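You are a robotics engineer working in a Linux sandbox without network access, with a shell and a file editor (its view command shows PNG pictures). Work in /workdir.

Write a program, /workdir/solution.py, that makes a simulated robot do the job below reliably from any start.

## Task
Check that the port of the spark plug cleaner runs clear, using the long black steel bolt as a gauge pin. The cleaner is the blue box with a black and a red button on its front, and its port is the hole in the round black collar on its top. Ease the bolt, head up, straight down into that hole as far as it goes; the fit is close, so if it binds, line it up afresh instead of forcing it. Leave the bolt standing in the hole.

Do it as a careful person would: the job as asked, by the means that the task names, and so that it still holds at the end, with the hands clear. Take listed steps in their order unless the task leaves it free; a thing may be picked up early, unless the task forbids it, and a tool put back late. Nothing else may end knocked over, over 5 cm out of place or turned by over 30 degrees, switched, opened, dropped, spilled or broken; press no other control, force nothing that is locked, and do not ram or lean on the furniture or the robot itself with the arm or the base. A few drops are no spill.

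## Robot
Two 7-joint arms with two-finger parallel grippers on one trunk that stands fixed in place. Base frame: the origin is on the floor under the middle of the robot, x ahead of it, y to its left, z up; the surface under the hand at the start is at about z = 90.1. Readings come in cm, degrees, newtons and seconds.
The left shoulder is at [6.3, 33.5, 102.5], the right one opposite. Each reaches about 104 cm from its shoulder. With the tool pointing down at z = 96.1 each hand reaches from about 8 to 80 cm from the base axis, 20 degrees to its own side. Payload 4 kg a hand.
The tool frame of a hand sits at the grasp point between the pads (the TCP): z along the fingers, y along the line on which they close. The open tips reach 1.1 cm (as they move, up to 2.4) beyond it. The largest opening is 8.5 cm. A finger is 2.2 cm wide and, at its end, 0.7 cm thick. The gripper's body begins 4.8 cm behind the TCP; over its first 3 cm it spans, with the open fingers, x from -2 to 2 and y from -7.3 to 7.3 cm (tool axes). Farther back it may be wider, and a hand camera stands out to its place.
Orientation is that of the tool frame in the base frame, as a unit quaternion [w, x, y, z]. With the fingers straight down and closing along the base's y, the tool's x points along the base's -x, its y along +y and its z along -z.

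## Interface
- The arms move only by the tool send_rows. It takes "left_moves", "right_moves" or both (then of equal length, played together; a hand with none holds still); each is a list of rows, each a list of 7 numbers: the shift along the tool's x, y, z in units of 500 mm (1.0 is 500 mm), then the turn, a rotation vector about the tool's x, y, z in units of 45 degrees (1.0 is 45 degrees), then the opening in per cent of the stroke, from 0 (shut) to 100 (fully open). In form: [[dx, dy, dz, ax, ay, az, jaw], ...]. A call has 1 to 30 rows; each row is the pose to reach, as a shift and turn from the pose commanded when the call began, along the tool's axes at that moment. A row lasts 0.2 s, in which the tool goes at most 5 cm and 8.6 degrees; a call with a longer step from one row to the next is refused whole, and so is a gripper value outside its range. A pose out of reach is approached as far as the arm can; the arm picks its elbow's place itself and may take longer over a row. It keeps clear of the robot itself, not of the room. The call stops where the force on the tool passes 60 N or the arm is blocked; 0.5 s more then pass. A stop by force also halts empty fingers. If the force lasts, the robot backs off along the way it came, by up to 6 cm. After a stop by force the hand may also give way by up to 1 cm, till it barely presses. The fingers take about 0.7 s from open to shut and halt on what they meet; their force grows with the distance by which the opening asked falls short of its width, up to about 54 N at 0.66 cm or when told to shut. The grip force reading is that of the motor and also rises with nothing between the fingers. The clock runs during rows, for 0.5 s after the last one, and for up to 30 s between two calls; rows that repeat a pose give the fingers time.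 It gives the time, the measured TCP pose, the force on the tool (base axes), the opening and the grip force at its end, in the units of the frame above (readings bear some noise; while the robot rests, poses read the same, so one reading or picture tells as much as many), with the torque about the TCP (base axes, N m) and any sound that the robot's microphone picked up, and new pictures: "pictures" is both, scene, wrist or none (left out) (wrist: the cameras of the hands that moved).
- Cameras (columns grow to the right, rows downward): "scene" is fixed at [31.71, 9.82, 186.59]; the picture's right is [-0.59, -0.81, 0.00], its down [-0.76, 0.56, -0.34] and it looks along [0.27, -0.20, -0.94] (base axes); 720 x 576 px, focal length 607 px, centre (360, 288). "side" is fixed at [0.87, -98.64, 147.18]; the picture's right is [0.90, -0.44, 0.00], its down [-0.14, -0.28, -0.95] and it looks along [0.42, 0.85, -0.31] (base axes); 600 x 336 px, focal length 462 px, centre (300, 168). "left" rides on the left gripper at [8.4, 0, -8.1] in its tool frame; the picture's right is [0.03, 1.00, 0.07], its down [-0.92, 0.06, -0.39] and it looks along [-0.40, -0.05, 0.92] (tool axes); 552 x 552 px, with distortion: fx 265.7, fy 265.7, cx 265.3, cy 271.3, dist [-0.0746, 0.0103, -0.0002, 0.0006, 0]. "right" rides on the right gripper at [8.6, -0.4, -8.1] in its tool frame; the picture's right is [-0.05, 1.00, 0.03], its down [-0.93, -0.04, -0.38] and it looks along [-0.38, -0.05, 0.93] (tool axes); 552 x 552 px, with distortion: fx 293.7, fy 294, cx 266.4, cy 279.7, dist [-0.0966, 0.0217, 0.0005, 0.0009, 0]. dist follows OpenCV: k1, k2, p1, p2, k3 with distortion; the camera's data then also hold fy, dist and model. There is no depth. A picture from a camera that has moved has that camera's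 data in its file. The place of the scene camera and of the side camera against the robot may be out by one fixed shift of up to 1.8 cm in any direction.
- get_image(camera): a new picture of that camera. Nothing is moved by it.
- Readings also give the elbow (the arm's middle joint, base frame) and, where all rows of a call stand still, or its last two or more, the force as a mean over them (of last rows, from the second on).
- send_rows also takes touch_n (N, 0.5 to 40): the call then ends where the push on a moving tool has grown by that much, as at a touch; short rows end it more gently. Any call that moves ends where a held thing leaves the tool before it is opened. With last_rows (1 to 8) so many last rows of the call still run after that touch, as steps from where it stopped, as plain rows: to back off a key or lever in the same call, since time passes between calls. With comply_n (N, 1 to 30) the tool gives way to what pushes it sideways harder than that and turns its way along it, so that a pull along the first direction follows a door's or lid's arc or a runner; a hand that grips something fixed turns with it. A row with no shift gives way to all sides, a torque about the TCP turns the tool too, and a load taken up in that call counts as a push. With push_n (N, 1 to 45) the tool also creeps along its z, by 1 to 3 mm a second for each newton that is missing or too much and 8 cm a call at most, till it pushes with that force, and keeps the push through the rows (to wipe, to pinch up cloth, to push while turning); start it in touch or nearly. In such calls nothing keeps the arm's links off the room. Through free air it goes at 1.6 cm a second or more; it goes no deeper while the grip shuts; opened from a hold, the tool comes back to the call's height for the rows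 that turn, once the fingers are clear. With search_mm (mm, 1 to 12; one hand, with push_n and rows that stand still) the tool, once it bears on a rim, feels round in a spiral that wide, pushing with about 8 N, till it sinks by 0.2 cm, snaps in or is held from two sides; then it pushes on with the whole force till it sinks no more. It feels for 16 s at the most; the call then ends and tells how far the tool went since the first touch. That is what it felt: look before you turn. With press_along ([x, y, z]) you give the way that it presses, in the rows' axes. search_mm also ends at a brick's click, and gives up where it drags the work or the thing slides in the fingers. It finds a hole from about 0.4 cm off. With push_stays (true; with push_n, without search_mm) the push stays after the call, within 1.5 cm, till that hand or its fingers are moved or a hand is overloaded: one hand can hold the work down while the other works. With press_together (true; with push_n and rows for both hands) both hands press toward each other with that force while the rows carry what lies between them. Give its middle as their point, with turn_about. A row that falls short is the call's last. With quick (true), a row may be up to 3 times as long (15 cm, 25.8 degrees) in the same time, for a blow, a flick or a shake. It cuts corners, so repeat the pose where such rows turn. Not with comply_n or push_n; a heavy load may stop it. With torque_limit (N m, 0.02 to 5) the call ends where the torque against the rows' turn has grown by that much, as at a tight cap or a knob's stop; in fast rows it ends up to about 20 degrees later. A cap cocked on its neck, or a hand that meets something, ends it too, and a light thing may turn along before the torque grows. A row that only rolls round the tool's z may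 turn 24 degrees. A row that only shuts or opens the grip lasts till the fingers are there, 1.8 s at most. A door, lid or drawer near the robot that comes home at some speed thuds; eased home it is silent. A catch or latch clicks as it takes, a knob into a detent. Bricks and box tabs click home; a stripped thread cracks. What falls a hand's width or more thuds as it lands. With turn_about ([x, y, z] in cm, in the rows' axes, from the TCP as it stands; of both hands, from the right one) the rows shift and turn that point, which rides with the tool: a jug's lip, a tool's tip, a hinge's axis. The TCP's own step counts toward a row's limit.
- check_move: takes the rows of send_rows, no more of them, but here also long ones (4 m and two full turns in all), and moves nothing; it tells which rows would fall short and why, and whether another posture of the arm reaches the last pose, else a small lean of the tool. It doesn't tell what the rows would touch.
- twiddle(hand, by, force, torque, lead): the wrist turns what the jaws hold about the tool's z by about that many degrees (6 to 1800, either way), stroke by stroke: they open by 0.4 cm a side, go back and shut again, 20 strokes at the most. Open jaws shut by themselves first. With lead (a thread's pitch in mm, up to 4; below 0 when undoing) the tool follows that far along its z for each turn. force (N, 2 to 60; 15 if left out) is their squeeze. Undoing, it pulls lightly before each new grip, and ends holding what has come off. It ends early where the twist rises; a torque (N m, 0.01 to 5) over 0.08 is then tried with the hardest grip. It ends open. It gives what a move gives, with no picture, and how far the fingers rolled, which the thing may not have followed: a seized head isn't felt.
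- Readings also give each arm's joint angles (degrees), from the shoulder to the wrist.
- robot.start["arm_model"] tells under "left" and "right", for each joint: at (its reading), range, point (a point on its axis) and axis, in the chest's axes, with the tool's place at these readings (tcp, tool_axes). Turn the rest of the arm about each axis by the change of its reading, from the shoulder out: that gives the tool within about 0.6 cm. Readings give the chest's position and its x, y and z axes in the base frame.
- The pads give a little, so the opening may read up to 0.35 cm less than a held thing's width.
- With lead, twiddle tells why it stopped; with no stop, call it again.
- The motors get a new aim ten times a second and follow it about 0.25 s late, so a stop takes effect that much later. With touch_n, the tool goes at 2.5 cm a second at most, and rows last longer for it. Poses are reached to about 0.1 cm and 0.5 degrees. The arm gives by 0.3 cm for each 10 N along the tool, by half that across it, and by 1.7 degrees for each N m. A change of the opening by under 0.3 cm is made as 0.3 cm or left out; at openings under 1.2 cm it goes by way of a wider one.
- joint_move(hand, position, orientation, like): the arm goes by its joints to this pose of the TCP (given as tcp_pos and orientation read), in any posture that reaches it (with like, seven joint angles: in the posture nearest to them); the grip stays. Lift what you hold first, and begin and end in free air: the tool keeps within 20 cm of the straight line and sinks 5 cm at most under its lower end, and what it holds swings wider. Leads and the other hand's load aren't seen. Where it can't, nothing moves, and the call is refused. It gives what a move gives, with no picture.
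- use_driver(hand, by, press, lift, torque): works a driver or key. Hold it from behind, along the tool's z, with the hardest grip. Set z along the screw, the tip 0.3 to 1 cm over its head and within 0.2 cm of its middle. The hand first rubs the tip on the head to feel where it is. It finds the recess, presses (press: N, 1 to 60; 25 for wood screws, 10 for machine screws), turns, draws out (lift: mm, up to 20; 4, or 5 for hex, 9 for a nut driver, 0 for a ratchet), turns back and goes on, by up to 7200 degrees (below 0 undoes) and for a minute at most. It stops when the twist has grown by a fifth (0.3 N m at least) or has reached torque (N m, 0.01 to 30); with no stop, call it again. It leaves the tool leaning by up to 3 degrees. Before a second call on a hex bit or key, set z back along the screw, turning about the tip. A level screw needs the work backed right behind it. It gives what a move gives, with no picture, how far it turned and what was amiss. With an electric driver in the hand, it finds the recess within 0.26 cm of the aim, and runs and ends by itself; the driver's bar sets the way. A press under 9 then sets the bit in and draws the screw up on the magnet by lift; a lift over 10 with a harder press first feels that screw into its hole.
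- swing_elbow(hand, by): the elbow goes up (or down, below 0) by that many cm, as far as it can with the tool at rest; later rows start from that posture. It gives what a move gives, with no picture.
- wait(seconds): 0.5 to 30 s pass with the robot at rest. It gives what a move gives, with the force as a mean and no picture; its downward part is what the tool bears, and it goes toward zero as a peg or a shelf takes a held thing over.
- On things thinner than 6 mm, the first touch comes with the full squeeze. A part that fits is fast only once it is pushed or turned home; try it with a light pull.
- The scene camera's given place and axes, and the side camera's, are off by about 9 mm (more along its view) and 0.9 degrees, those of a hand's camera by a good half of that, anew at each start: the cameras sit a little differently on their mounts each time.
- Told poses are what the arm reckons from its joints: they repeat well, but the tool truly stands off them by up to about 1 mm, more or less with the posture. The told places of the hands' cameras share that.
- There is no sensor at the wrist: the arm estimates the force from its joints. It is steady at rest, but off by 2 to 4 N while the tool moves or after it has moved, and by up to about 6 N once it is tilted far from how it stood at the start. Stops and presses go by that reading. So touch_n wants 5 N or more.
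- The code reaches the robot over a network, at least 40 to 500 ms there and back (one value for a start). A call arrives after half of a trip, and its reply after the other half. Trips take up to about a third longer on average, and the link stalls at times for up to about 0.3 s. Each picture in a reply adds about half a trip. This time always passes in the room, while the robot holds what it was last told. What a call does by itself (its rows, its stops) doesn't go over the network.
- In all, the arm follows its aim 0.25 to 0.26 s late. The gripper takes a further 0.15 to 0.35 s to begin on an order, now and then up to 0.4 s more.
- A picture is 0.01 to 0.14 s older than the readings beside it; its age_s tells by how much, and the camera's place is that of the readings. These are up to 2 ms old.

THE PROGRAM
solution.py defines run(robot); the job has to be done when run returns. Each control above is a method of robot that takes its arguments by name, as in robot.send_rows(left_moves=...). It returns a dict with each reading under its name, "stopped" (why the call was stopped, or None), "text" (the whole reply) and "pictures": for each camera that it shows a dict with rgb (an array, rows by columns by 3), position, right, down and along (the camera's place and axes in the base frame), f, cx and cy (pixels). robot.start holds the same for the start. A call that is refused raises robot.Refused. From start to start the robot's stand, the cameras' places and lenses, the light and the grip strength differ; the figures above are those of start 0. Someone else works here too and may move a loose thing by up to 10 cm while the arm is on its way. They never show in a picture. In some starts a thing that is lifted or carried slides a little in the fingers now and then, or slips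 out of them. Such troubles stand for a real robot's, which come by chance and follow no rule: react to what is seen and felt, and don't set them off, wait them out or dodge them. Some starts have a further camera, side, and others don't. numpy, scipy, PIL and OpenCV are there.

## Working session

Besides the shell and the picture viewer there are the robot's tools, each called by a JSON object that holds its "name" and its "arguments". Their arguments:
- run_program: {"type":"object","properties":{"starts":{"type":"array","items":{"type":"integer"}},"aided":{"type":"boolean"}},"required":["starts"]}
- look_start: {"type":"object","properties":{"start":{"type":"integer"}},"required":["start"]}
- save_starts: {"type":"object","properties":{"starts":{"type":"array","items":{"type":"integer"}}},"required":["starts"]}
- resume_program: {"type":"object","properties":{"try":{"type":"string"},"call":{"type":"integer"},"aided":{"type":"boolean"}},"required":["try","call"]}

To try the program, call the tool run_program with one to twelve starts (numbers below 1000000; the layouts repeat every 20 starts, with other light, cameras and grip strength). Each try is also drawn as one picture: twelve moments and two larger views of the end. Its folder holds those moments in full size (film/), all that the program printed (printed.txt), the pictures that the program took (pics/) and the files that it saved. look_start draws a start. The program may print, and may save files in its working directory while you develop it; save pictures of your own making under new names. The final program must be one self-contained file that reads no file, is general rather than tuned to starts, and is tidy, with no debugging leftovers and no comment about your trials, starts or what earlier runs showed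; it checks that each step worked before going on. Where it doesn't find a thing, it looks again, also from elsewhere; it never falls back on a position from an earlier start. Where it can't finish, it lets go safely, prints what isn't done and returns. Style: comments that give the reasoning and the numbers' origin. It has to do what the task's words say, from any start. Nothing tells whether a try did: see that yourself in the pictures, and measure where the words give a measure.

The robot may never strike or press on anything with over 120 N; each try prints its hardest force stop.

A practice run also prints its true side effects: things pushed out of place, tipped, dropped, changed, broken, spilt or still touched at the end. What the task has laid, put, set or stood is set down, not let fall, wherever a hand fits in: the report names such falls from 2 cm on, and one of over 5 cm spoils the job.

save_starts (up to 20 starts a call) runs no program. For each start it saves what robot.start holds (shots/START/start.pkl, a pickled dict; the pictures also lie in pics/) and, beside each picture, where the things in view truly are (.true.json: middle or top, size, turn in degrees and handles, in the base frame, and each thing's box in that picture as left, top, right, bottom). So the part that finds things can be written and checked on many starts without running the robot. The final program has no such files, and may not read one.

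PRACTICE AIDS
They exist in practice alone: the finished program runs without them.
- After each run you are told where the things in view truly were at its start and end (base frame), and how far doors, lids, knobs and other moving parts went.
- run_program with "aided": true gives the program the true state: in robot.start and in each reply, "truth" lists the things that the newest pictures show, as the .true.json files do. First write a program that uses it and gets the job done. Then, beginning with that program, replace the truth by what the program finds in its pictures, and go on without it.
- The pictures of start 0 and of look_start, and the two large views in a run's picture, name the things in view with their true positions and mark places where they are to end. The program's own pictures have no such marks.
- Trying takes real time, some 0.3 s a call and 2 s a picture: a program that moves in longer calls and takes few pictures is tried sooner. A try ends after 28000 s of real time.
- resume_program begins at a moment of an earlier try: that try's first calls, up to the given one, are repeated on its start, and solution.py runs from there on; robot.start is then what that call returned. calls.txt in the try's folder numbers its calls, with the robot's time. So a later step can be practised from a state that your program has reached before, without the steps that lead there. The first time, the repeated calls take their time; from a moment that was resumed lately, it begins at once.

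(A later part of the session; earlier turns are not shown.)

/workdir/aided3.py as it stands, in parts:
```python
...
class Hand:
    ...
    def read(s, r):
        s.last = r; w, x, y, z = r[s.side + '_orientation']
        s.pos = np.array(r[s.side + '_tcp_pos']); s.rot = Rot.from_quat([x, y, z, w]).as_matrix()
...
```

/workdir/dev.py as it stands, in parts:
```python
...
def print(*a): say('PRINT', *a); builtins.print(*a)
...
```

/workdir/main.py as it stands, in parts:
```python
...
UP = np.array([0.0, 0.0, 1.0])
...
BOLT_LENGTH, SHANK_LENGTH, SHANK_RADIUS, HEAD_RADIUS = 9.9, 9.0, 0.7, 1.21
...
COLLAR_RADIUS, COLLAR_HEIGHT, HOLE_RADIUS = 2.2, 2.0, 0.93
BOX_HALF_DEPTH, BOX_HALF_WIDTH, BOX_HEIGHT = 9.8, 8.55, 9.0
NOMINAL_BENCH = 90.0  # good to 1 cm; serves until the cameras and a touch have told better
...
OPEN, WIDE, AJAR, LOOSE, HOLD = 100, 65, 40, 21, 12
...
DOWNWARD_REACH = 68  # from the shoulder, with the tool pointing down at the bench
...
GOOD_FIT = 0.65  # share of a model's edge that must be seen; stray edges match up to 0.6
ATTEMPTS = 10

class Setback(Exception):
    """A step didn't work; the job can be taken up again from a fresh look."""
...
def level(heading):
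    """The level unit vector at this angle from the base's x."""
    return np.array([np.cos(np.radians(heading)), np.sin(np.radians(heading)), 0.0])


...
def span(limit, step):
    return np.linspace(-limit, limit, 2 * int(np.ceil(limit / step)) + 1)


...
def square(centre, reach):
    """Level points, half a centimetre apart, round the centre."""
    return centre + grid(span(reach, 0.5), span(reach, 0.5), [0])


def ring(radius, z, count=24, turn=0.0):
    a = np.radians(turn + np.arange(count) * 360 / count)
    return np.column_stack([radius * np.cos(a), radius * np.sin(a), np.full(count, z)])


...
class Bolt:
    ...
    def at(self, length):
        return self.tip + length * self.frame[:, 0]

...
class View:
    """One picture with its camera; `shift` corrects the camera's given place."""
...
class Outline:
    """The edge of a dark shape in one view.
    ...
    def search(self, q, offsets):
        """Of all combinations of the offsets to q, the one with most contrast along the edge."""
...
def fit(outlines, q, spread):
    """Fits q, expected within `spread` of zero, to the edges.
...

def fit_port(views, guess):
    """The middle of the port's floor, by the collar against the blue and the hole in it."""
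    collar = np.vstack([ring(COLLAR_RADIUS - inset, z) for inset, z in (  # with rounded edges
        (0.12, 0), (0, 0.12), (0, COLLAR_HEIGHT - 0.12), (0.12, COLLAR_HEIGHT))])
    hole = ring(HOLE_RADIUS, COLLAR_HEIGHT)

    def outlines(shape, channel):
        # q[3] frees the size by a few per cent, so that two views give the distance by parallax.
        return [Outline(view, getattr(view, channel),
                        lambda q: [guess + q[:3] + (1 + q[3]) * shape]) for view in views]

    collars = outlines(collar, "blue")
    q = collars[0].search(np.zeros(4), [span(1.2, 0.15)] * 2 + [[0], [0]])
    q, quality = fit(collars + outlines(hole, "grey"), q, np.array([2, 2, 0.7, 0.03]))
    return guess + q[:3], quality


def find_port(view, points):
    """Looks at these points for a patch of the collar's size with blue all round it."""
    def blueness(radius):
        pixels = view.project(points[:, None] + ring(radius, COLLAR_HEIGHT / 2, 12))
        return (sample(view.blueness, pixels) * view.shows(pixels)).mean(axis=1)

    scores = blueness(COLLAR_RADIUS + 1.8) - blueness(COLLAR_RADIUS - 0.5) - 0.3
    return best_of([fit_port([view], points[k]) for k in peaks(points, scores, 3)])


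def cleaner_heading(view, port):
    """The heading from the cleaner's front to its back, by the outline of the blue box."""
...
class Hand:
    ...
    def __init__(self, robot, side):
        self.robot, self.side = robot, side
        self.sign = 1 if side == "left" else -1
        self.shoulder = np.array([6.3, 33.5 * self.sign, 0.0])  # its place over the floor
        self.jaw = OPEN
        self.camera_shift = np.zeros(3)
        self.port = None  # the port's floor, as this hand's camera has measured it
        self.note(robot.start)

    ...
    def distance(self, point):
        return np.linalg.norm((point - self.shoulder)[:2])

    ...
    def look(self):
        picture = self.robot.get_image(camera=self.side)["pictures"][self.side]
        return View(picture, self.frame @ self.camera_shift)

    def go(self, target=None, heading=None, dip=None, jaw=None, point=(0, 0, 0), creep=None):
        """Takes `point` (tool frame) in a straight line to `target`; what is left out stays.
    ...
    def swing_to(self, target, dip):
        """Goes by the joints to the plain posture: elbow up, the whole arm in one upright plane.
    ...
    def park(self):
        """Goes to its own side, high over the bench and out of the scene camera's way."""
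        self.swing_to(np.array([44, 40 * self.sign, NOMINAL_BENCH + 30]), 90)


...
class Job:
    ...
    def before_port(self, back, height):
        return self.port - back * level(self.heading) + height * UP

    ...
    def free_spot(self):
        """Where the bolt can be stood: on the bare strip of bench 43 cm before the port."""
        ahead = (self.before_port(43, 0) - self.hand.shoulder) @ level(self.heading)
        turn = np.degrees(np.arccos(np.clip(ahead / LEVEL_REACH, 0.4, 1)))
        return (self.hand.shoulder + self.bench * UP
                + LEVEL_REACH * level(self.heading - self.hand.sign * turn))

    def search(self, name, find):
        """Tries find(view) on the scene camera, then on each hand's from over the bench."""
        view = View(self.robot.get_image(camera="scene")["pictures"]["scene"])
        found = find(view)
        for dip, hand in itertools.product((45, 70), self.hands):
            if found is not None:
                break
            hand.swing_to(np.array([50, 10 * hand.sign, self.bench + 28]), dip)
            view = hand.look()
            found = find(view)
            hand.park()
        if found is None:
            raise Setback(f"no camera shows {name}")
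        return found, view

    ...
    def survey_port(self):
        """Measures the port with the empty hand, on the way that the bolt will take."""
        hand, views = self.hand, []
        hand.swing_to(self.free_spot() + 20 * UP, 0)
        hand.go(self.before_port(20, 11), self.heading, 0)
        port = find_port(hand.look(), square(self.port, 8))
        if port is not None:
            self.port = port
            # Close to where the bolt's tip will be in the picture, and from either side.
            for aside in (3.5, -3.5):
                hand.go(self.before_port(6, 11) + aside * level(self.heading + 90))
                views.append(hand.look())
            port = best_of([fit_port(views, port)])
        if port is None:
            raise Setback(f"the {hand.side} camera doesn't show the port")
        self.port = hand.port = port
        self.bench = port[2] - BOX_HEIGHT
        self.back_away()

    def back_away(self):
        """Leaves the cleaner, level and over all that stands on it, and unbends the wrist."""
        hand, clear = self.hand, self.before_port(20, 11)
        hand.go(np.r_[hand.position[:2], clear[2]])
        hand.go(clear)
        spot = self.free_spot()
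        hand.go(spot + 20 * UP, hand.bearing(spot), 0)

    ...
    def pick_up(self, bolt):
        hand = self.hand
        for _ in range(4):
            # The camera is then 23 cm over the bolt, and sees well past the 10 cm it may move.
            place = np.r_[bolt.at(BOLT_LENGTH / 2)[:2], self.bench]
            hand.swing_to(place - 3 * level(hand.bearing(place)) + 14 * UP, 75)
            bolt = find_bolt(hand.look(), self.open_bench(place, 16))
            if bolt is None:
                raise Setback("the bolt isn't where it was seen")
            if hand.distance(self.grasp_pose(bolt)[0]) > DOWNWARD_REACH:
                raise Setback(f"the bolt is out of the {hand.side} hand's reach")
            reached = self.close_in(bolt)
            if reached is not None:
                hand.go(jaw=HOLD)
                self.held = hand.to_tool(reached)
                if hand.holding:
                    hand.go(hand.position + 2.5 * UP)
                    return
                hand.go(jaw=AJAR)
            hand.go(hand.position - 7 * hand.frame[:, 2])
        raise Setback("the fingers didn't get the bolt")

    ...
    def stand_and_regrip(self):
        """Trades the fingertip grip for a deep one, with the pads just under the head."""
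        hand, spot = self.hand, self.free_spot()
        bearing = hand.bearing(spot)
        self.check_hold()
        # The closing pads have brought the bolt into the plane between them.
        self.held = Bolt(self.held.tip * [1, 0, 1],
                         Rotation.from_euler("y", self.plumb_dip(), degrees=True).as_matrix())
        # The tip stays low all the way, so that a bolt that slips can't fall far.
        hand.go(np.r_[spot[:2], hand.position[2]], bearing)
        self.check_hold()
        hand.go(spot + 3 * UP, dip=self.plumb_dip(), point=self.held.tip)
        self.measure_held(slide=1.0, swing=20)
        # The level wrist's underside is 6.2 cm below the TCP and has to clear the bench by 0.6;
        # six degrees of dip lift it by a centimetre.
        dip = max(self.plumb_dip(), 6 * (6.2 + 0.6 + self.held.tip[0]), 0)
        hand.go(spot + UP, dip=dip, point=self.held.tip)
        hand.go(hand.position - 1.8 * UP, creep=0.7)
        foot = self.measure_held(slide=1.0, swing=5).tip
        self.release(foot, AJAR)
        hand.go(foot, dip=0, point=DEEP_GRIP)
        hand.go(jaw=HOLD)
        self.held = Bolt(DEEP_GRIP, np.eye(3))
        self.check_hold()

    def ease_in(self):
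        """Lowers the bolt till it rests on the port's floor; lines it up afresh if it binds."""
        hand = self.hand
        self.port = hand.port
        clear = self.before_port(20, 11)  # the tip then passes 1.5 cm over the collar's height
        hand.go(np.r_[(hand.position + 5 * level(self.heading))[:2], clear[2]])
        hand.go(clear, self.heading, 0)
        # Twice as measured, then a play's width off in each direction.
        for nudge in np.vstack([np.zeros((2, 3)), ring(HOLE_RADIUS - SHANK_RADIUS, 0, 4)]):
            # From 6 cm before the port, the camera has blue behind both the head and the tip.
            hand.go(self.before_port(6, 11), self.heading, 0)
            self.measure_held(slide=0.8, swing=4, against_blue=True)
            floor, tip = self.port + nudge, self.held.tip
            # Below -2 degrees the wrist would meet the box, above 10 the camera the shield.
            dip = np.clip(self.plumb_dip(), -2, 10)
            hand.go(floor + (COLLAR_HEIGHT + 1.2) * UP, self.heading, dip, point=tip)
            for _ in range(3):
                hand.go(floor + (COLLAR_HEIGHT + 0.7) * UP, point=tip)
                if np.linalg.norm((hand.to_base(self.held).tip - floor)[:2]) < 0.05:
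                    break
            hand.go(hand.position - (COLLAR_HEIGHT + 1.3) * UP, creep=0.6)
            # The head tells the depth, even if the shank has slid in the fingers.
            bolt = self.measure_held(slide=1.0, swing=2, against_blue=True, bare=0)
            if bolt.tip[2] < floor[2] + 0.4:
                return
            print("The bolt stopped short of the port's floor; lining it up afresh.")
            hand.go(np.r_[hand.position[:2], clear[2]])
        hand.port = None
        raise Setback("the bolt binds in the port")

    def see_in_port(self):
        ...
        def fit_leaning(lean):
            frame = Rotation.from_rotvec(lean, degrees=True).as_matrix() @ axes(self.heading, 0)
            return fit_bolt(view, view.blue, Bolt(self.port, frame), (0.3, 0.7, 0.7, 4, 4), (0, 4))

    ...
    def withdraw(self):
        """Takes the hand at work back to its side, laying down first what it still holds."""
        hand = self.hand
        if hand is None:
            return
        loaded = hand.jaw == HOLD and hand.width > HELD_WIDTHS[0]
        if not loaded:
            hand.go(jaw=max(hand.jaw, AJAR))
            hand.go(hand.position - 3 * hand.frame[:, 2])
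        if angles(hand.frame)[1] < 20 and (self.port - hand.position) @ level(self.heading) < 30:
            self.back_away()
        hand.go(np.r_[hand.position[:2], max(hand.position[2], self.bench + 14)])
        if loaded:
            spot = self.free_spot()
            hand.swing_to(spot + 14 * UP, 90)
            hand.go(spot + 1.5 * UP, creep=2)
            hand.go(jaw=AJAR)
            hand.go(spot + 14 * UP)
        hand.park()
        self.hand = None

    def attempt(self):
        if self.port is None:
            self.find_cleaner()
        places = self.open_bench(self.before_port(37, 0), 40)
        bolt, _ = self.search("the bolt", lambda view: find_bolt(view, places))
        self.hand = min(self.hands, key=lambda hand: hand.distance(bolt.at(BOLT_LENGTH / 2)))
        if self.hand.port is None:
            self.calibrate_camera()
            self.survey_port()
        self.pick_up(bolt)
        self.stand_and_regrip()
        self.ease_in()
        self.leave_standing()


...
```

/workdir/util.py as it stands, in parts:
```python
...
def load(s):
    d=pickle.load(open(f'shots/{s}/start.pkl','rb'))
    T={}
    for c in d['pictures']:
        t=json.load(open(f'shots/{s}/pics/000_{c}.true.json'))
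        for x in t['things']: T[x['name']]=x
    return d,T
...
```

```bash
cd /workdir && cp main.py main_v14.py && python3 - <<'EOF'
s=open('main.py').read()
def rep(a,b):
    global s
    assert s.count(a)==1,(s.count(a),a)
    s=s.replace(a,b)
a=s.index('def fit_port('); b=s.index('def find_port(')
s=s[:a]+'''def fit_port(view, guess):
    """The middle of the port's floor, by the collar against the blue and the hole in it."""
    collar = np.vstack([ring(COLLAR_RADIUS - inset, z) for inset, z in (  # with rounded edges
        (0.12, 0), (0, 0.12), (0, COLLAR_HEIGHT - 0.12), (0.12, COLLAR_HEIGHT))])
    outer = Outline(view, view.blue, lambda q: [guess + q + collar])
    inner = Outline(view, view.grey, lambda q: [guess + q + ring(HOLE_RADIUS, COLLAR_HEIGHT)])
    q = outer.search(np.zeros(3), [span(1.2, 0.15), span(1.2, 0.15), [0]])
    q, quality = fit([outer, inner], q, np.array([2, 2, 0.7]))
    return guess + q, quality


'''+s[b:]
rep('fit_port([view], points[k])','fit_port(view, points[k])')
a=s.index('        hand, views = self.hand, []'); b=s.index('    def back_away(self):')
s=s[:a]+'''        hand, sightings = self.hand, []
        hand.swing_to(self.free_spot() + 20 * UP, 0)
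        hand.go(self.before_port(20, 11), self.heading, 0)
        rough = find_port(hand.look(), square(self.port, 8))
        if rough is not None:
            self.port = rough
            # Close to where the bolt's tip will be in the picture, and from either side.
            for aside in (3.5, -3.5):
                hand.go(self.before_port(6, 11) + aside * level(self.heading + 90))
                sightings.append(fit_port(hand.look(), rough))
        ports = [port for port, quality in sightings if quality >= GOOD_FIT]
        if not ports:
            raise Setback(f"the {hand.side} camera doesn't show the port")
        self.port = hand.port = np.mean(ports, axis=0)
        self.bench = self.port[2] - BOX_HEIGHT
        self.back_away()

'''+s[b:]
rep('''            if bolt.tip[2] < floor[2] + 0.4:
''','''            if bolt.tip[2] < floor[2] + 0.6:  # the two heights are good to 0.3 cm each
''')
rep("hand.go(hand.position + 2.5 * UP)","hand.go(hand.position + 1.6 * UP)")
rep("hand.go(spot + 3 * UP, dip=","hand.go(spot + 2.3 * UP, dip=")
rep("(0.3, 0.7, 0.7, 4, 4)","(0.4, 0.7, 0.7, 4, 4)")
rep("ATTEMPTS = 10","ATTEMPTS = 12")
rep('''        self.jaw = OPEN
        self.camera_shift''','''        # At its own side, high over the bench and out of the scene camera's way.
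        self.home = np.array([44, 40 * self.sign, NOMINAL_BENCH + 30])
        self.jaw = OPEN
        self.camera_shift''')
rep('''        """Goes to its own side, high over the bench and out of the scene camera's way."""
        self.swing_to(np.array([44, 40 * self.sign, NOMINAL_BENCH + 30]), 90)
''','''        self.swing_to(self.home, 90)
''')
rep('''        if hand is None:
            return
''','''        if hand is None or np.linalg.norm(hand.position - hand.home) < 1:
            return
''')
rep('''        self.hand = min(self.hands, key=lambda hand: hand.distance(bolt.at(BOLT_LENGTH / 2)))
''','''        # A hand that has begun carries on; 4 cm cover this first look and the way to the grip.
        middle = bolt.at(BOLT_LENGTH / 2)
        if self.hand is None or self.hand.distance(middle) > DOWNWARD_REACH - 4:
            self.hand = min(self.hands, key=lambda hand: hand.distance(middle))
''')
open('main.py','w').write(s)
EOF
cat > t13.py <<'EOF'
import glob,pickle,json,numpy as np
from main import *
from multiprocessing import Pool
np.set_printoptions(suppress=True,precision=2,linewidth=200)
def one(k):
    st=pickle.load(open(f'shots/{k}/start.pkl','rb')); v=View(st['pictures']['scene'])
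    T={}
    for f in glob.glob(f'shots/{k}/pics/*.true.json'):
        j=json.load(open(f)); j=j if isinstance(j,list) else j.get('things',j); T.update({t['name']:t for t in j})
    p=find_port(v,square([75,0,99],40)); t=T.get('plug port')
    if p is None: return k,None
    return k,(p-t['top']) if t else p, round(fit_port(v,p)[1],2), round(float(cleaner_heading(v,p)),1), t and [t[x] for x in t if 'turn' in x or 'yaw' in x]
for r in Pool(8).map(one,range(20)): print(*r)
EOF
python3 t13.py
```

```text
0 [-0.89  1.45 -1.72] 1.0 -2.1 [-93.0]
1 [-0.93  0.28  1.55] 1.0 1.9 [-88.0]
2 [ 0.36 -0.33  0.98] 1.0 5.8 [-84.0]
3 [-1.59 -0.42  1.55] 1.0 5.2 [-84.0]
4 [0.53 1.16 0.69] 1.0 6.0 [-85.0]
5 [ 0.83 -0.01  1.46] 1.0 1.6 [-87.0]
6 [-0.84  0.43  0.77] 1.0 -0.5 [-91.0]
7 [-0.87  1.41  0.35] 1.0 1.1 [-89.0]
8 [-0.55  1.32  1.91] 1.0 4.0 [-85.0]
9 [-1.85 -0.49 -0.56] 1.0 -6.7 [-97.0]
10 [-0.06  0.82  1.98] 0.99 3.9 [-85.0]
11 [ 1.25  0.52 -0.55] 1.0 -6.5 [-97.0]
12 [1.67 0.09 0.35] 1.0 7.1 [-84.0]
13 [-3.45 -0.29  1.72] 1.0 -3.9 [-94.0]
14 [-0.32  0.03  0.74] 1.0 -3.9 [-94.0]
15 [ 0.84  1.45 -0.65] 1.0 4.4 [-85.0]
16 [0.08 0.41 0.14] 1.0 -5.0 [-96.0]
17 [ 1.44  0.19 -0.53] 1.0 4.9 [-85.0]
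18 [-0.98 -1.06  1.08] 1.0 -4.4 [-94.0]
19 [1.38 1.8  0.45] 1.0 -4.0 [-95.0]
```

```bash
cd /workdir && python3 - <<'EOF'
s=open('main.py').read()
a='''        hand.park()
        self.hand = None
'''
assert s.count(a)==1
s=s.replace(a,'        hand.park()\n')
open('main.py','w').write(s)
EOF
awk 'length>100{print FILENAME": "FNR}' main.py; python3 -m pyflakes main.py 2>&1 | head; cat main.py dev.py > solution.py; cat > sm.sh <<'EOF'
#!/bin/bash
for d in runs/$1_start*; do echo -n "$d: "; grep -E "^(END l|Trace)" $d/out.txt | cut -c18-110 | tr '\n' '|'; grep "FIT see_in_port" $d/out.txt | tail -1 | sed 's/  */ /g; s/tool.*//; s/FIT see_in_port//' | tr -d '\n'; echo; done
EOF
```

```text
main.py: 699
python3.13: No module named pyflakes
```

{"name": "run_program", "arguments": {"starts": [202,216,303,304,305,309,312,313,317,318], "aided": true}}

```text
start 202: the program ran to its end; ended at 144 s after 77 calls; force stops 0; side effects: none; picture: runs/015_start202/film.png
truly, at the start (base frame, cm): long M14 bolt middle [47.6, 0.4, 89.9], turned -84.0 degrees; plug port top [84.2, 6.1, 98.0], turned -84.0 degrees; tail lamp bulb middle [62.9, -5.3, 91.5], turned -90.0 degrees; 68 mm wheel bearing middle [57.1, 22.0, 90.1], turned 1.0 degrees; tail lamp bulb middle [67.6, -10.5, 91.5], turned -122.0 degrees; 68 mm wheel bearing middle [58.6, 35.1, 90.1], turned -34.0 degrees; bearing packer feed lever middle [75.6, 26.1, 121.1], turned to -0.0 degrees (shut 0.0, open 70.0); tail lamp bulb middle [72.6, -7.9, 91.5], turned -83.0 degrees; spark plug middle [67.7, 8.9, 89.9], turned -74.0 degrees
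truly, at the end (base frame, cm): long M14 bolt middle [84.2, 6.1, 103.0], turned -151.0 degrees; plug port top [84.2, 6.1, 98.0], turned -84.0 degrees; 68 mm wheel bearing middle [58.6, 35.1, 90.1], turned -34.0 degrees; sanding block middle [46.4, 56.5, 90.5], turned -58.0 degrees; bearing packer feed lever middle [75.6, 26.1, 121.1], turned to -0.0 degrees (shut 0.0, open 70.0); 68 mm wheel bearing middle [58.3, 51.8, 90.1], turned -96.0 degrees; shop sponge middle [28.2, 53.7, 90.8]; tool battery middle [66.5, -45.1, 92.2], turned -79.0 degrees; tool battery middle [60.5, -56.2, 92.2], turned -85.0 degrees; radiator cap middle [64.6, -33.2, 89.7], turned -106.0 degrees; 68 mm wheel bearing middle [57.1, 22.0, 90.1], turned 1.0 degrees; heater dial middle [67.0, 52.6, 93.3], turned to 0.0 degrees (shut 0.0, open 120.0); bearing packer quill middle [78.5, 32.6, 106.3], slid to -0.0 (shut 0.0, open 7.5); spark plug middle [67.1, 19.8, 89.9], turned -77.0 degrees
truly, parts that move: bearing packer feed lever turns from 0 (shut) to 70 (open) degrees: -0 at the start, -0 to -0 on the way, -0 at the end; heater dial turns from 0 (shut) to 120 (open) degrees: 0 at the start, 0 to 0 on the way, 0 at the end; bearing packer quill slides from 0 (shut) to 75 (open) mm: -0 at the start, -0 to -0 on the way, -0 at the end; blast button slides from 0 (shut) to 4 (open) mm: -0 at the start, -0 to -0 on the way, -0 at the end; spark button slides from 0 (shut) to 4 (open) mm: -0 at the start, -0 to -0 on the way, -0 at the end; plug shield turns from 0 (shut) to 100 (open) degrees: 97.5 at the start, 97.5 to 97.5 on the way, 97.5 at the end; bulb test button slides from 0 (shut) to 4 (open) mm: -0 at the start, -0 to -0 on the way, -0 at the end
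Setback: stopped in row 5 (right hand): the held thing left the tool; the commanded pose is now the measured one.
The port runs clear: the bolt stands in it, head up, as deep as it goes.

start 216: the program ran to its end; ended at 111 s after 62 calls; force stops 0; side effects: none; picture: runs/015_start216/film.png
truly, at the start (base frame, cm): long M14 bolt middle [44.7, -4.1, 90.9], turned -96.0 degrees; plug port top [81.6, -6.1, 99.0], turned -96.0 degrees; tail lamp bulb middle [60.3, -14.3, 92.4], turned -131.0 degrees; 68 mm wheel bearing middle [60.7, 17.0, 91.0], turned -18.0 degrees; tail lamp bulb middle [63.3, -19.6, 92.4], turned -91.0 degrees; radiator cap middle [51.7, -38.4, 90.7], turned -145.0 degrees; 68 mm wheel bearing middle [63.8, 26.7, 91.0], turned -109.0 degrees; spark plug middle [67.2, 6.9, 90.9], turned -97.0 degrees; spark plug middle [66.8, 3.4, 90.9], turned -97.0 degrees; bearing packer feed lever middle [77.3, 15.3, 122.0], turned to -0.0 degrees (shut 0.0, open 70.0); spark plug middle [68.7, 10.7, 90.9], turned -84.0 degrees; tail lamp bulb middle [68.8, -12.9, 92.4], turned -65.0 degrees; spark plug middle [67.1, -1.3, 90.9], turned -90.0 degrees; spark button middle [70.5, -6.9, 95.5], slid to -0.0 (shut 0.0, open 0.4); spark lead's boot middle [74.5, -12.2, 99.8], turned -6.0 degrees; blast button middle [71.2, -0.4, 95.5], slid to -0.0 (shut 0.0, open 0.4)
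truly, at the end (base frame, cm): 
truly, parts that move: bearing packer feed lever turns from 0 (shut) to 70 (open) degrees: -0 at the start, -0 to -0 on the way, -0 at the end; spark button slides from 0 (shut) to 4 (open) mm: -0 at the start, -0 to -0 on the way, -0 at the end; blast button slides from 0 (shut) to 4 (open) mm: -0 at the start, -0 to -0 on the way, -0 at the end; heater dial turns from 0 (shut) to 120 (open) degrees: 0 at the start, 0 to 0 on the way, 0 at the end; bearing packer quill slides from 0 (shut) to 75 (open) mm: -0 at the start, -0 to -0 on the way, -0 at the end; cap tester pump turns from 0 (shut) to 32 (open) degrees: -0 at the start, -0 to -0 on the way, -0 at the end; vent button slides from 0 (shut) to 4 (open) mm: -0 at the start, -0 to -0 on the way, -0 at the end; bulb test button slides from 0 (shut) to 4 (open) mm: -0 at the start, -0 to -0 on the way, -0 at the end
The port runs clear: the bolt stands in it, head up, as deep as it goes.

start 303: the program ran to its end; ended at 149 s after 98 calls; force stops 0; side effects: long bolt is still touched; picture: runs/015_start303/film.png
truly, at the start (base frame, cm): long M14 bolt middle [47.7, -0.9, 91.8], turned -84.0 degrees; plug port top [84.2, 5.0, 99.9], turned -84.0 degrees; 68 mm wheel bearing middle [55.5, 26.5, 91.9], turned -74.0 degrees; tail lamp bulb middle [64.0, -9.6, 93.3], turned -71.0 degrees; 68 mm wheel bearing middle [54.5, 38.2, 91.9], turned -79.0 degrees; tail lamp bulb middle [65.7, -3.2, 93.3], turned -102.0 degrees; spark plug middle [67.0, 18.9, 91.8], turned -99.0 degrees; bearing packer feed lever middle [75.5, 25.0, 123.0], turned to -0.0 degrees (shut 0.0, open 70.0); spark plug middle [67.3, 14.6, 91.8], turned -85.0 degrees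; shop sponge middle [27.9, 52.4, 92.7]; spark plug middle [67.7, 11.2, 91.8], turned -85.0 degrees; spark plug middle [68.0, 7.4, 91.8], turned -88.0 degrees
truly, at the end (base frame, cm): long M14 bolt middle [40.1, 18.0, 108.2], turned -33.0 degrees; plug port top [84.2, 5.0, 99.9], turned -84.0 degrees; 68 mm wheel bearing middle [55.5, 26.5, 91.9], turned -74.0 degrees; 68 mm wheel bearing middle [54.5, 38.2, 91.9], turned -79.0 degrees; spark plug middle [67.0, 18.9, 91.8], turned -99.0 degrees; 68 mm wheel bearing middle [60.1, 45.6, 91.9], turned -43.0 degrees; sanding block middle [45.3, 57.9, 92.4], turned -1.0 degrees; spark plug middle [67.3, 14.6, 91.8], turned -85.0 degrees; spark plug middle [67.7, 11.2, 91.8], turned -85.0 degrees; shop sponge middle [27.9, 52.4, 92.7]; bearing packer feed lever middle [75.5, 25.0, 123.0], turned to -0.0 degrees (shut 0.0, open 70.0); spark plug middle [68.0, 7.4, 91.8], turned -88.0 degrees; heater dial middle [66.8, 51.4, 95.2], turned to 0.0 degrees (shut 0.0, open 120.0); blast button middle [72.9, 8.3, 96.4], slid to -0.0 (shut 0.0, open 0.4); bearing packer quill middle [78.4, 31.5, 108.2], slid to -0.0 (shut 0.0, open 7.5); tail lamp bulb middle [65.7, -3.2, 93.3], turned -102.0 degrees
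truly, parts that move: bearing packer feed lever turns from 0 (shut) to 70 (open) degrees: -0 at the start, -0 to -0 on the way, -0 at the end; heater dial turns from 0 (shut) to 120 (open) degrees: 0 at the start, 0 to 0 on the way, 0 at the end; bearing packer quill slides from 0 (shut) to 75 (open) mm: -0 at the start, -0 to -0 on the way, -0 at the end; vent button slides from 0 (shut) to 4 (open) mm: -0 at the start, -0 to -0 on the way, -0 at the end; cap tester pump turns from 0 (shut) to 32 (open) degrees: -0 at the start, -0 to -0 on the way, -0 at the end; blast button slides from 0 (shut) to 4 (open) mm: -0 at the start, -0 to -0 on the way, -0 at the end; spark button slides from 0 (shut) to 4 (open) mm: -0 at the start, -0 to -0 on the way, -0 at the end; plug shield turns from 0 (shut) to 100 (open) degrees: 95.7 at the start, 95.7 to 95.7 on the way, 95.7 at the end
The bolt stopped short of the port's floor; lining it up afresh.
The bolt stopped short of the port's floor; lining it up afresh.
The bolt stopped short of the port's floor; lining it up afresh.
The bolt stopped short of the port's floor; lining it up afresh.
The bolt stopped short of the port's floor; lining it up afresh.
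The bolt stopped short of the port's floor; lining it up afresh.
Setback: the bolt binds in the port.
The arms can't go on: it found no way there; nothing moved.
Not done: the bolt doesn't stand in the port, so the port isn't checked.

start 304: the program ran to its end; ended at 234 s after 114 calls; force stops 0; side effects: none; picture: runs/015_start304/film.png
truly, at the start (base frame, cm): long M14 bolt middle [51.9, -2.8, 90.5], turned -85.0 degrees; plug port top [88.5, 2.5, 98.6], turned -85.0 degrees; tail lamp bulb middle [66.8, -8.4, 92.0], turned -60.0 degrees; 68 mm wheel bearing middle [61.4, 21.7, 90.6], turned -16.0 degrees; tail lamp bulb middle [68.8, -13.6, 92.0], turned -31.0 degrees; 68 mm wheel bearing middle [56.4, 35.1, 90.6], turned -12.0 degrees
truly, at the end (base frame, cm): long M14 bolt middle [88.4, 2.6, 103.5], turned 28.0 degrees; plug port top [88.5, 2.5, 98.6], turned -85.0 degrees; 68 mm wheel bearing middle [56.4, 35.1, 90.6], turned -12.0 degrees; shop sponge middle [32.9, 50.7, 91.3]; sanding block middle [50.9, 54.5, 91.1], turned -12.0 degrees; 68 mm wheel bearing middle [64.8, 45.6, 90.6], turned -109.0 degrees; tool battery middle [68.0, -49.4, 92.8], turned -100.0 degrees; 68 mm wheel bearing middle [61.4, 21.7, 90.6], turned -16.0 degrees; heater dial middle [71.7, 49.2, 93.9], turned to 0.0 degrees (shut 0.0, open 120.0); radiator cap middle [69.1, -33.9, 90.3], turned -132.0 degrees; bearing packer feed lever middle [80.0, 22.7, 121.6], turned to -0.0 degrees (shut 0.0, open 70.0); bearing packer quill middle [83.0, 29.1, 106.9], slid to -0.0 (shut 0.0, open 7.5)
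truly, parts that move: heater dial turns from 0 (shut) to 120 (open) degrees: 0 at the start, 0 to 0 on the way, 0 at the end; bearing packer feed lever turns from 0 (shut) to 70 (open) degrees: -0 at the start, -0 to -0 on the way, -0 at the end; bearing packer quill slides from 0 (shut) to 75 (open) mm: -0 at the start, -0 to -0 on the way, -0 at the end; blast button slides from 0 (shut) to 4 (open) mm: -0 at the start, -0 to -0 on the way, -0 at the end; spark button slides from 0 (shut) to 4 (open) mm: -0 at the start, -0 to -0 on the way, -0 at the end; plug shield turns from 0 (shut) to 100 (open) degrees: 97.2 at the start, 97.2 to 97.2 on the way, 97.2 at the end; bulb test button slides from 0 (shut) to 4 (open) mm: -0 at the start, -0 to -0 on the way, -0 at the end
Setback: stopped in row 10 (right hand): the held thing left the tool; the commanded pose is now the measured one.
Setback: stopped in row 8 (left hand): the held thing left the tool; the commanded pose is now the measured one.
The port runs clear: the bolt stands in it, head up, as deep as it goes.

start 305: the program ran to its end; ended at 123 s after 62 calls; force stops 0; side effects: none; picture: runs/015_start305/film.png
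truly, at the start (base frame, cm): long M14 bolt middle [52.7, -1.1, 90.6], turned -87.0 degrees; plug port top [89.6, 2.7, 98.7], turned -87.0 degrees; tail lamp bulb middle [67.8, -12.3, 92.1], turned -109.0 degrees; 68 mm wheel bearing middle [62.3, 33.3, 90.7], turned -60.0 degrees
truly, at the end (base frame, cm): long M14 bolt middle [89.7, 2.6, 103.6], turned -110.0 degrees; plug port top [89.6, 2.7, 98.7], turned -87.0 degrees; shop sponge middle [35.9, 53.1, 91.4]; 68 mm wheel bearing middle [62.3, 33.3, 90.7], turned -60.0 degrees; tool battery middle [66.7, -50.1, 92.9], turned -77.0 degrees; sanding block middle [58.5, 58.4, 91.2], turned 13.0 degrees; 68 mm wheel bearing middle [66.6, 50.3, 90.7], turned -86.0 degrees; radiator cap middle [67.6, -29.4, 90.4], turned -61.0 degrees; heater dial middle [74.7, 50.0, 94.0], turned to 0.0 degrees (shut 0.0, open 120.0); bearing packer feed lever middle [82.0, 23.2, 121.8], turned to -0.0 degrees (shut 0.0, open 70.0); 68 mm wheel bearing middle [71.5, 29.4, 90.7], turned -75.0 degrees; tool battery middle [71.3, -60.5, 92.9], turned -81.0 degrees; bearing packer quill middle [85.2, 29.5, 107.0], slid to -0.0 (shut 0.0, open 7.5)
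truly, parts that move: heater dial turns from 0 (shut) to 120 (open) degrees: 0 at the start, 0 to 0 on the way, 0 at the end; bearing packer feed lever turns from 0 (shut) to 70 (open) degrees: -0 at the start, -0 to -0 on the way, -0 at the end; bearing packer quill slides from 0 (shut) to 75 (open) mm: -0 at the start, -0 to -0 on the way, -0 at the end; blast button slides from 0 (shut) to 4 (open) mm: -0 at the start, -0 to -0 on the way, -0 at the end; spark button slides from 0 (shut) to 4 (open) mm: -0 at the start, -0 to -0 on the way, -0 at the end; plug shield turns from 0 (shut) to 100 (open) degrees: 96.4 at the start, 96.4 to 96.4 on the way, 96.4 at the end; bulb test button slides from 0 (shut) to 4 (open) mm: -0 at the start, -0 to -0 on the way, -0 at the end
The port runs clear: the bolt stands in it, head up, as deep as it goes.

start 309: the program ran to its end; ended at 135 s after 74 calls; force stops 0; side effects: none; picture: runs/015_start309/film.png
truly, at the start (base frame, cm): long M14 bolt middle [46.0, -10.0, 90.7], turned -97.0 degrees; plug port top [82.9, -12.3, 98.8], turned -97.0 degrees; 68 mm wheel bearing middle [61.1, 10.2, 90.9], turned -110.0 degrees; tail lamp bulb middle [60.1, -18.2, 92.3], turned -50.0 degrees; spark plug middle [68.2, 1.0, 90.7], turned -88.0 degrees; spark plug middle [68.9, 5.2, 90.7], turned -77.0 degrees; tail lamp bulb middle [67.0, -31.2, 92.3], turned -119.0 degrees; spark plug middle [67.3, -3.3, 90.7], turned -83.0 degrees; 68 mm wheel bearing middle [64.1, 24.1, 90.9], turned -77.0 degrees; bearing packer feed lever middle [78.8, 9.1, 121.9], turned to -0.0 degrees (shut 0.0, open 70.0); tail lamp bulb middle [68.2, -22.2, 92.3], turned -105.0 degrees; tool battery middle [54.2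, -56.1, 93.0], turned -57.0 degrees; spark plug middle [68.3, -7.1, 90.7], turned -68.0 degrees; radiator cap middle [63.2, -46.3, 90.5], turned -49.0 degrees; blast button middle [72.6, -6.6, 95.3], slid to -0.0 (shut 0.0, open 0.4); spark lead's boot middle [75.7, -18.4, 99.6], turned -7.0 degrees
truly, at the end (base frame, cm): long M14 bolt middle [83.0, -12.3, 103.8], turned -97.0 degrees; plug port top [82.9, -12.3, 98.8], turned -97.0 degrees; shop sponge middle [38.5, 46.3, 91.6]; tool battery middle [54.2, -56.1, 93.0], turned -57.0 degrees; 68 mm wheel bearing middle [63.0, 34.7, 90.9], turned -71.0 degrees; sanding block middle [64.2, 45.5, 91.3], turned -38.0 degrees; radiator cap middle [63.2, -46.3, 90.5], turned -49.0 degrees; tail lamp bulb middle [67.0, -31.2, 92.3], turned -119.0 degrees; tail lamp bulb middle [60.1, -18.2, 92.3], turned -50.0 degrees; 68 mm wheel bearing middle [64.1, 24.1, 90.9], turned -77.0 degrees; bulb test button middle [74.0, -37.7, 94.2], slid to -0.0 (shut 0.0, open 0.4); tail lamp bulb middle [68.2, -22.2, 92.3], turned -105.0 degrees; heater dial middle [76.2, 36.8, 94.1], turned to 0.0 degrees (shut 0.0, open 120.0); vent button middle [67.5, -64.0, 95.8], slid to -0.0 (shut 0.0, open 0.4); wire brush middle [60.4, 69.9, 91.8], turned -87.0 degrees; cap tester pump middle [75.7, -66.1, 108.0], turned to -0.0 degrees (shut 0.0, open 32.0)
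truly, parts that move: bearing packer feed lever turns from 0 (shut) to 70 (open) degrees: -0 at the start, -0 to -0 on the way, -0 at the end; blast button slides from 0 (shut) to 4 (open) mm: -0 at the start, -0 to -0 on the way, -0 at the end; heater dial turns from 0 (shut) to 120 (open) degrees: 0 at the start, 0 to 0 on the way, 0 at the end; bulb test button slides from 0 (shut) to 4 (open) mm: -0 at the start, -0 to -0 on the way, -0 at the end; vent button slides from 0 (shut) to 4 (open) mm: -0 at the start, -0 to -0 on the way, -0 at the end; cap tester pump turns from 0 (shut) to 32 (open) degrees: -0 at the start, -0 to -0 on the way, -0 at the end; bearing packer quill slides from 0 (shut) to 75 (open) mm: -0 at the start, -0 to -0 on the way, -0 at the end; spark button slides from 0 (shut) to 4 (open) mm: -0 at the start, -0 to -0 on the way, -0 at the end
Setback: the bolt isn't where it was seen.
The port runs clear: the bolt stands in it, head up, as deep as it goes.

start 312: the program ran to its end; ended at 114 s after 62 calls; force stops 0; side effects: none; picture: runs/015_start312/film.png
truly, at the start (base frame, cm): long M14 bolt middle [44.6, 3.8, 90.3], turned -84.0 degrees; plug port top [81.2, 9.7, 98.4], turned -84.0 degrees; bearing packer feed lever middle [72.4, 29.7, 121.4], turned to -0.0 degrees (shut 0.0, open 70.0); 68 mm wheel bearing middle [60.1, 29.5, 90.4], turned -39.0 degrees; spark plug middle [63.9, 22.8, 90.3], turned -84.0 degrees; tail lamp bulb middle [60.9, -3.5, 91.8], turned -118.0 degrees; spark plug middle [65.1, 19.5, 90.3], turned -84.0 degrees; spark plug middle [65.1, 15.8, 90.3], turned -76.0 degrees; spark plug middle [64.2, 11.6, 90.3], turned -60.0 degrees; 68 mm wheel bearing middle [57.4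, 41.4, 90.4], turned -23.0 degrees; blast button middle [69.8, 13.0, 94.9], slid to -0.0 (shut 0.0, open 0.4); bearing packer quill middle [75.3, 36.3, 106.7], slid to -0.0 (shut 0.0, open 7.5); radiator cap middle [59.1, -27.6, 90.1], turned -108.0 degrees; spark button middle [70.5, 6.6, 94.9], slid to -0.0 (shut 0.0, open 0.4); tail lamp bulb middle [67.1, 0.4, 91.8], turned -49.0 degrees; 68 mm wheel bearing middle [49.6, 51.8, 90.4], turned -98.0 degrees
truly, at the end (base frame, cm): long M14 bolt middle [81.2, 9.8, 103.3], turned -84.0 degrees; plug port top [81.2, 9.7, 98.4], turned -84.0 degrees; bearing packer feed lever middle [72.4, 29.7, 121.4], turned to -0.0 degrees (shut 0.0, open 70.0); 68 mm wheel bearing middle [49.6, 51.8, 90.4], turned -98.0 degrees; 68 mm wheel bearing middle [57.4, 41.4, 90.4], turned -23.0 degrees; bearing packer quill middle [75.3, 36.3, 106.7], slid to -0.0 (shut 0.0, open 7.5); tool battery middle [65.0, -41.8, 92.6], turned -99.0 degrees; tool battery middle [60.6, -53.1, 92.6], turned -86.0 degrees; 68 mm wheel bearing middle [60.1, 29.5, 90.4], turned -39.0 degrees; radiator cap middle [59.1, -27.6, 90.1], turned -108.0 degrees; heater dial middle [63.7, 56.1, 93.7], turned to 0.0 degrees (shut 0.0, open 120.0); sanding block middle [39.6, 62.5, 90.9], turned -7.0 degrees; spark plug middle [63.9, 22.8, 90.3], turned -84.0 degrees; vent button middle [75.4, -41.2, 95.3], slid to -0.0 (shut 0.0, open 0.4); spark plug middle [65.1, 19.5, 90.3], turned -84.0 degrees; cap tester pump middle [83.9, -41.5, 107.5], turned to -0.0 degrees (shut 0.0, open 32.0)
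truly, parts that move: bearing packer feed lever turns from 0 (shut) to 70 (open) degrees: -0 at the start, -0 to -0 on the way, -0 at the end; blast button slides from 0 (shut) to 4 (open) mm: -0 at the start, -0 to -0 on the way, -0 at the end; bearing packer quill slides from 0 (shut) to 75 (open) mm: -0 at the start, -0 to -0 on the way, -0 at the end; spark button slides from 0 (shut) to 4 (open) mm: -0 at the start, -0 to -0 on the way, -0 at the end; heater dial turns from 0 (shut) to 120 (open) degrees: 0 at the start, 0 to 0 on the way, 0 at the end; vent button slides from 0 (shut) to 4 (open) mm: -0 at the start, -0 to -0 on the way, -0 at the end; bulb test button slides from 0 (shut) to 4 (open) mm: -0 at the start, -0 to -0 on the way, -0 at the end; cap tester pump turns from 0 (shut) to 32 (open) degrees: -0 at the start, -0 to -0 on the way, -0 at the end
The port runs clear: the bolt stands in it, head up, as deep as it goes.

start 313: the program ran to its end; ended at 147 s after 81 calls; force stops 0; side effects: none; picture: runs/015_start313/film.png
truly, at the start (base frame, cm): long M14 bolt middle [50.1, -2.9, 90.0], turned -94.0 degrees; plug port top [87.1, -3.3, 98.1], turned -94.0 degrees; tail lamp bulb middle [64.0, -18.8, 91.5], turned -92.0 degrees; tail lamp bulb middle [66.8, -9.7, 91.5], turned -125.0 degrees
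truly, at the end (base frame, cm): 
truly, parts that move: heater dial turns from 0 (shut) to 120 (open) degrees: 0 at the start, 0 to 0 on the way, 0 at the end; bearing packer feed lever turns from 0 (shut) to 70 (open) degrees: -0 at the start, -0 to -0 on the way, -0 at the end; vent button slides from 0 (shut) to 4 (open) mm: -0 at the start, -0 to -0 on the way, -0 at the end; blast button slides from 0 (shut) to 4 (open) mm: -0 at the start, -0 to -0 on the way, -0 at the end; spark button slides from 0 (shut) to 4 (open) mm: -0 at the start, -0 to -0 on the way, -0 at the end; plug shield turns from 0 (shut) to 100 (open) degrees: 100 at the start, 100 to 100 on the way, 100 at the end; bearing packer quill slides from 0 (shut) to 75 (open) mm: -0 at the start, -0 to -0 on the way, -0 at the end; bulb test button slides from 0 (shut) to 4 (open) mm: -0 at the start, -0 to -0 on the way, -0 at the end
Setback: stopped in row 1 (right hand): the held thing left the tool; the commanded pose is now the measured one.
The port runs clear: the bolt stands in it, head up, as deep as it goes.

start 317: the program ran to its end; ended at 126 s after 69 calls; force stops 0; side effects: none; picture: runs/015_start317/film.png
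truly, at the start (base frame, cm): long M14 bolt middle [45.0, 2.6, 91.3], turned -85.0 degrees; plug port top [81.7, 7.8, 99.4], turned -85.0 degrees; 68 mm wheel bearing middle [53.5, 31.5, 91.5], turned -98.0 degrees; tail lamp bulb middle [62.3, -13.9, 92.9], turned -112.0 degrees; spark plug middle [64.4, 17.9, 91.3], turned -96.0 degrees; bearing packer feed lever middle [73.3, 28.0, 122.5], turned to -0.0 degrees (shut 0.0, open 70.0); tail lamp bulb middle [67.7, 0.1, 92.9], turned -38.0 degrees; spark plug middle [65.3, 14.2, 91.3], turned -86.0 degrees; spark plug middle [65.4, 21.4, 91.3], turned -103.0 degrees; spark plug middle [66.0, 10.3, 91.3], turned -99.0 degrees; radiator cap middle [62.4, -30.3, 91.1], turned -104.0 degrees; blast button middle [70.4, 11.3, 95.9], slid to -0.0 (shut 0.0, open 0.4); spark button middle [70.9, 4.9, 95.9], slid to -0.0 (shut 0.0, open 0.4); spark lead's boot middle [75.8, 0.4, 100.2], turned 5.0 degrees; 68 mm wheel bearing middle [60.7, 40.6, 91.5], turned -52.0 degrees; tail lamp bulb middle [72.7, -4.1, 92.9], turned -103.0 degrees
truly, at the end (base frame, cm): 
truly, parts that move: bearing packer feed lever turns from 0 (shut) to 70 (open) degrees: -0 at the start, -0 to -0 on the way, -0 at the end; blast button slides from 0 (shut) to 4 (open) mm: -0 at the start, -0 to -0 on the way, -0 at the end; spark button slides from 0 (shut) to 4 (open) mm: -0 at the start, -0 to -0 on the way, -0 at the end; bearing packer quill slides from 0 (shut) to 75 (open) mm: -0 at the start, -0 to -0 on the way, -0 at the end; heater dial turns from 0 (shut) to 120 (open) degrees: 0 at the start, 0 to 0 on the way, 0 at the end; vent button slides from 0 (shut) to 4 (open) mm: -0 at the start, -0 to -0 on the way, -0 at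 the end; bulb test button slides from 0 (shut) to 4 (open) mm: -0 at the start, -0 to -0 on the way, -0 at the end; cap tester pump turns from 0 (shut) to 32 (open) degrees: -0 at the start, -0 to -0 on the way, -0 at the end
The port runs clear: the bolt stands in it, head up, as deep as it goes.

start 318: the program ran to its end; ended at 119 s after 61 calls; force stops 0; side effects: none; picture: runs/015_start318/film.png
truly, at the start (base frame, cm): long M14 bolt middle [48.3, -4.1, 90.0], turned -94.0 degrees; plug port top [85.3, -4.6, 98.1], turned -94.0 degrees; tail lamp bulb middle [66.1, -22.8, 91.5], turned -41.0 degrees; tail lamp bulb middle [69.3, -18.7, 91.5], turned -37.0 degrees; 68 mm wheel bearing middle [68.5, 20.9, 90.1], turned -51.0 degrees; spark plug middle [69.4, 11.4, 90.0], turned -115.0 degrees
truly, at the end (base frame, cm): long M14 bolt middle [85.4, -4.6, 103.0], turned -94.0 degrees; plug port top [85.3, -4.6, 98.1], turned -94.0 degrees; shop sponge middle [38.0, 51.8, 90.8]; tool battery middle [59.8, -50.7, 92.3], turned -87.0 degrees; 68 mm wheel bearing middle [62.2, 38.9, 90.1], turned -130.0 degrees; radiator cap middle [65.9, -33.8, 89.8], turned -62.0 degrees; sanding block middle [65.3, 53.3, 90.6], turned -67.0 degrees; vent button middle [70.7, -54.8, 95.0], slid to -0.0 (shut 0.0, open 0.4); tail lamp bulb middle [66.1, -22.8, 91.5], turned -41.0 degrees; 68 mm wheel bearing middle [70.2, 32.4, 90.1], turned -111.0 degrees; cap tester pump middle [78.1, -58.7, 107.2], turned to -0.0 degrees (shut 0.0, open 32.0); tool battery middle [58.3, -66.3, 92.3], turned -130.0 degrees; heater dial middle [76.1, 44.1, 93.4], turned to 0.0 degrees (shut 0.0, open 120.0); bearing packer feed lever middle [80.1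, 16.6, 121.1], turned to -0.0 degrees (shut 0.0, open 70.0); 68 mm wheel bearing middle [68.5, 20.9, 90.1], turned -51.0 degrees; tail lamp bulb middle [69.3, -18.7, 91.5], turned -37.0 degrees
truly, parts that move: heater dial turns from 0 (shut) to 120 (open) degrees: 0 at the start, 0 to 0 on the way, 0 at the end; bearing packer feed lever turns from 0 (shut) to 70 (open) degrees: -0 at the start, -0 to -0 on the way, -0 at the end; vent button slides from 0 (shut) to 4 (open) mm: -0 at the start, -0 to -0 on the way, -0 at the end; cap tester pump turns from 0 (shut) to 32 (open) degrees: -0 at the start, -0 to -0 on the way, -0 at the end; blast button slides from 0 (shut) to 4 (open) mm: -0 at the start, -0 to -0 on the way, -0 at the end; spark button slides from 0 (shut) to 4 (open) mm: -0 at the start, -0 to -0 on the way, -0 at the end; bearing packer quill slides from 0 (shut) to 75 (open) mm: -0 at the start, -0 to -0 on the way, -0 at the end; plug shield turns from 0 (shut) to 100 (open) degrees: 95.6 at the start, 95.6 to 95.6 on the way, 95.6 at the end
The port runs clear: the bolt stands in it, head up, as deep as it goes.
```

```bash
cd /workdir && ./sm.sh 015
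```

```text
runs/015_start202:  [84.2, 6.1, 103.0] 180| 15 [0.92] mid [ 84.43 6.28 102.82] ang [ 7.3 -1.4] 
runs/015_start216:  12 [0.96] mid [ 81.88 -6.1 103.97] ang [-5.8 0.2] 
runs/015_start303:  [40.1, 18.0, 108.2] 180|
runs/015_start304:  [88.4, 2.6, 103.5] 180| 25 [1.0] mid [ 88.93 2.82 103.38] ang [ 4.8 -1.3] 
runs/015_start305:  [89.7, 2.6, 103.6] 180| 12 [0.93] mid [ 90.31 2.67 103.77] ang [ 2.8 -2.3] 
runs/015_start309:  [83.0, -12.3, 103.8] 180| 16 [1.0] mid [ 83.19 -12.36 103.66] ang [-7.1 -0.4] 
runs/015_start312:  [81.2, 9.8, 103.3] 180| 12 [1.0] mid [ 81.15 9.74 103.29] ang [6.1 0.4] 
runs/015_start313:  17 [1.0] mid [ 87.23 -3.24 103.03] ang [-2.7 1.3] 
runs/015_start317:  15 [1.0] mid [ 81.96 7.78 104.35] ang [4.6 1.1] 
runs/015_start318:  [85.4, -4.6, 103.0] 180| 12 [0.98] mid [ 85.58 -4.63 103.1 ] ang [-3.8 0. ] 
```

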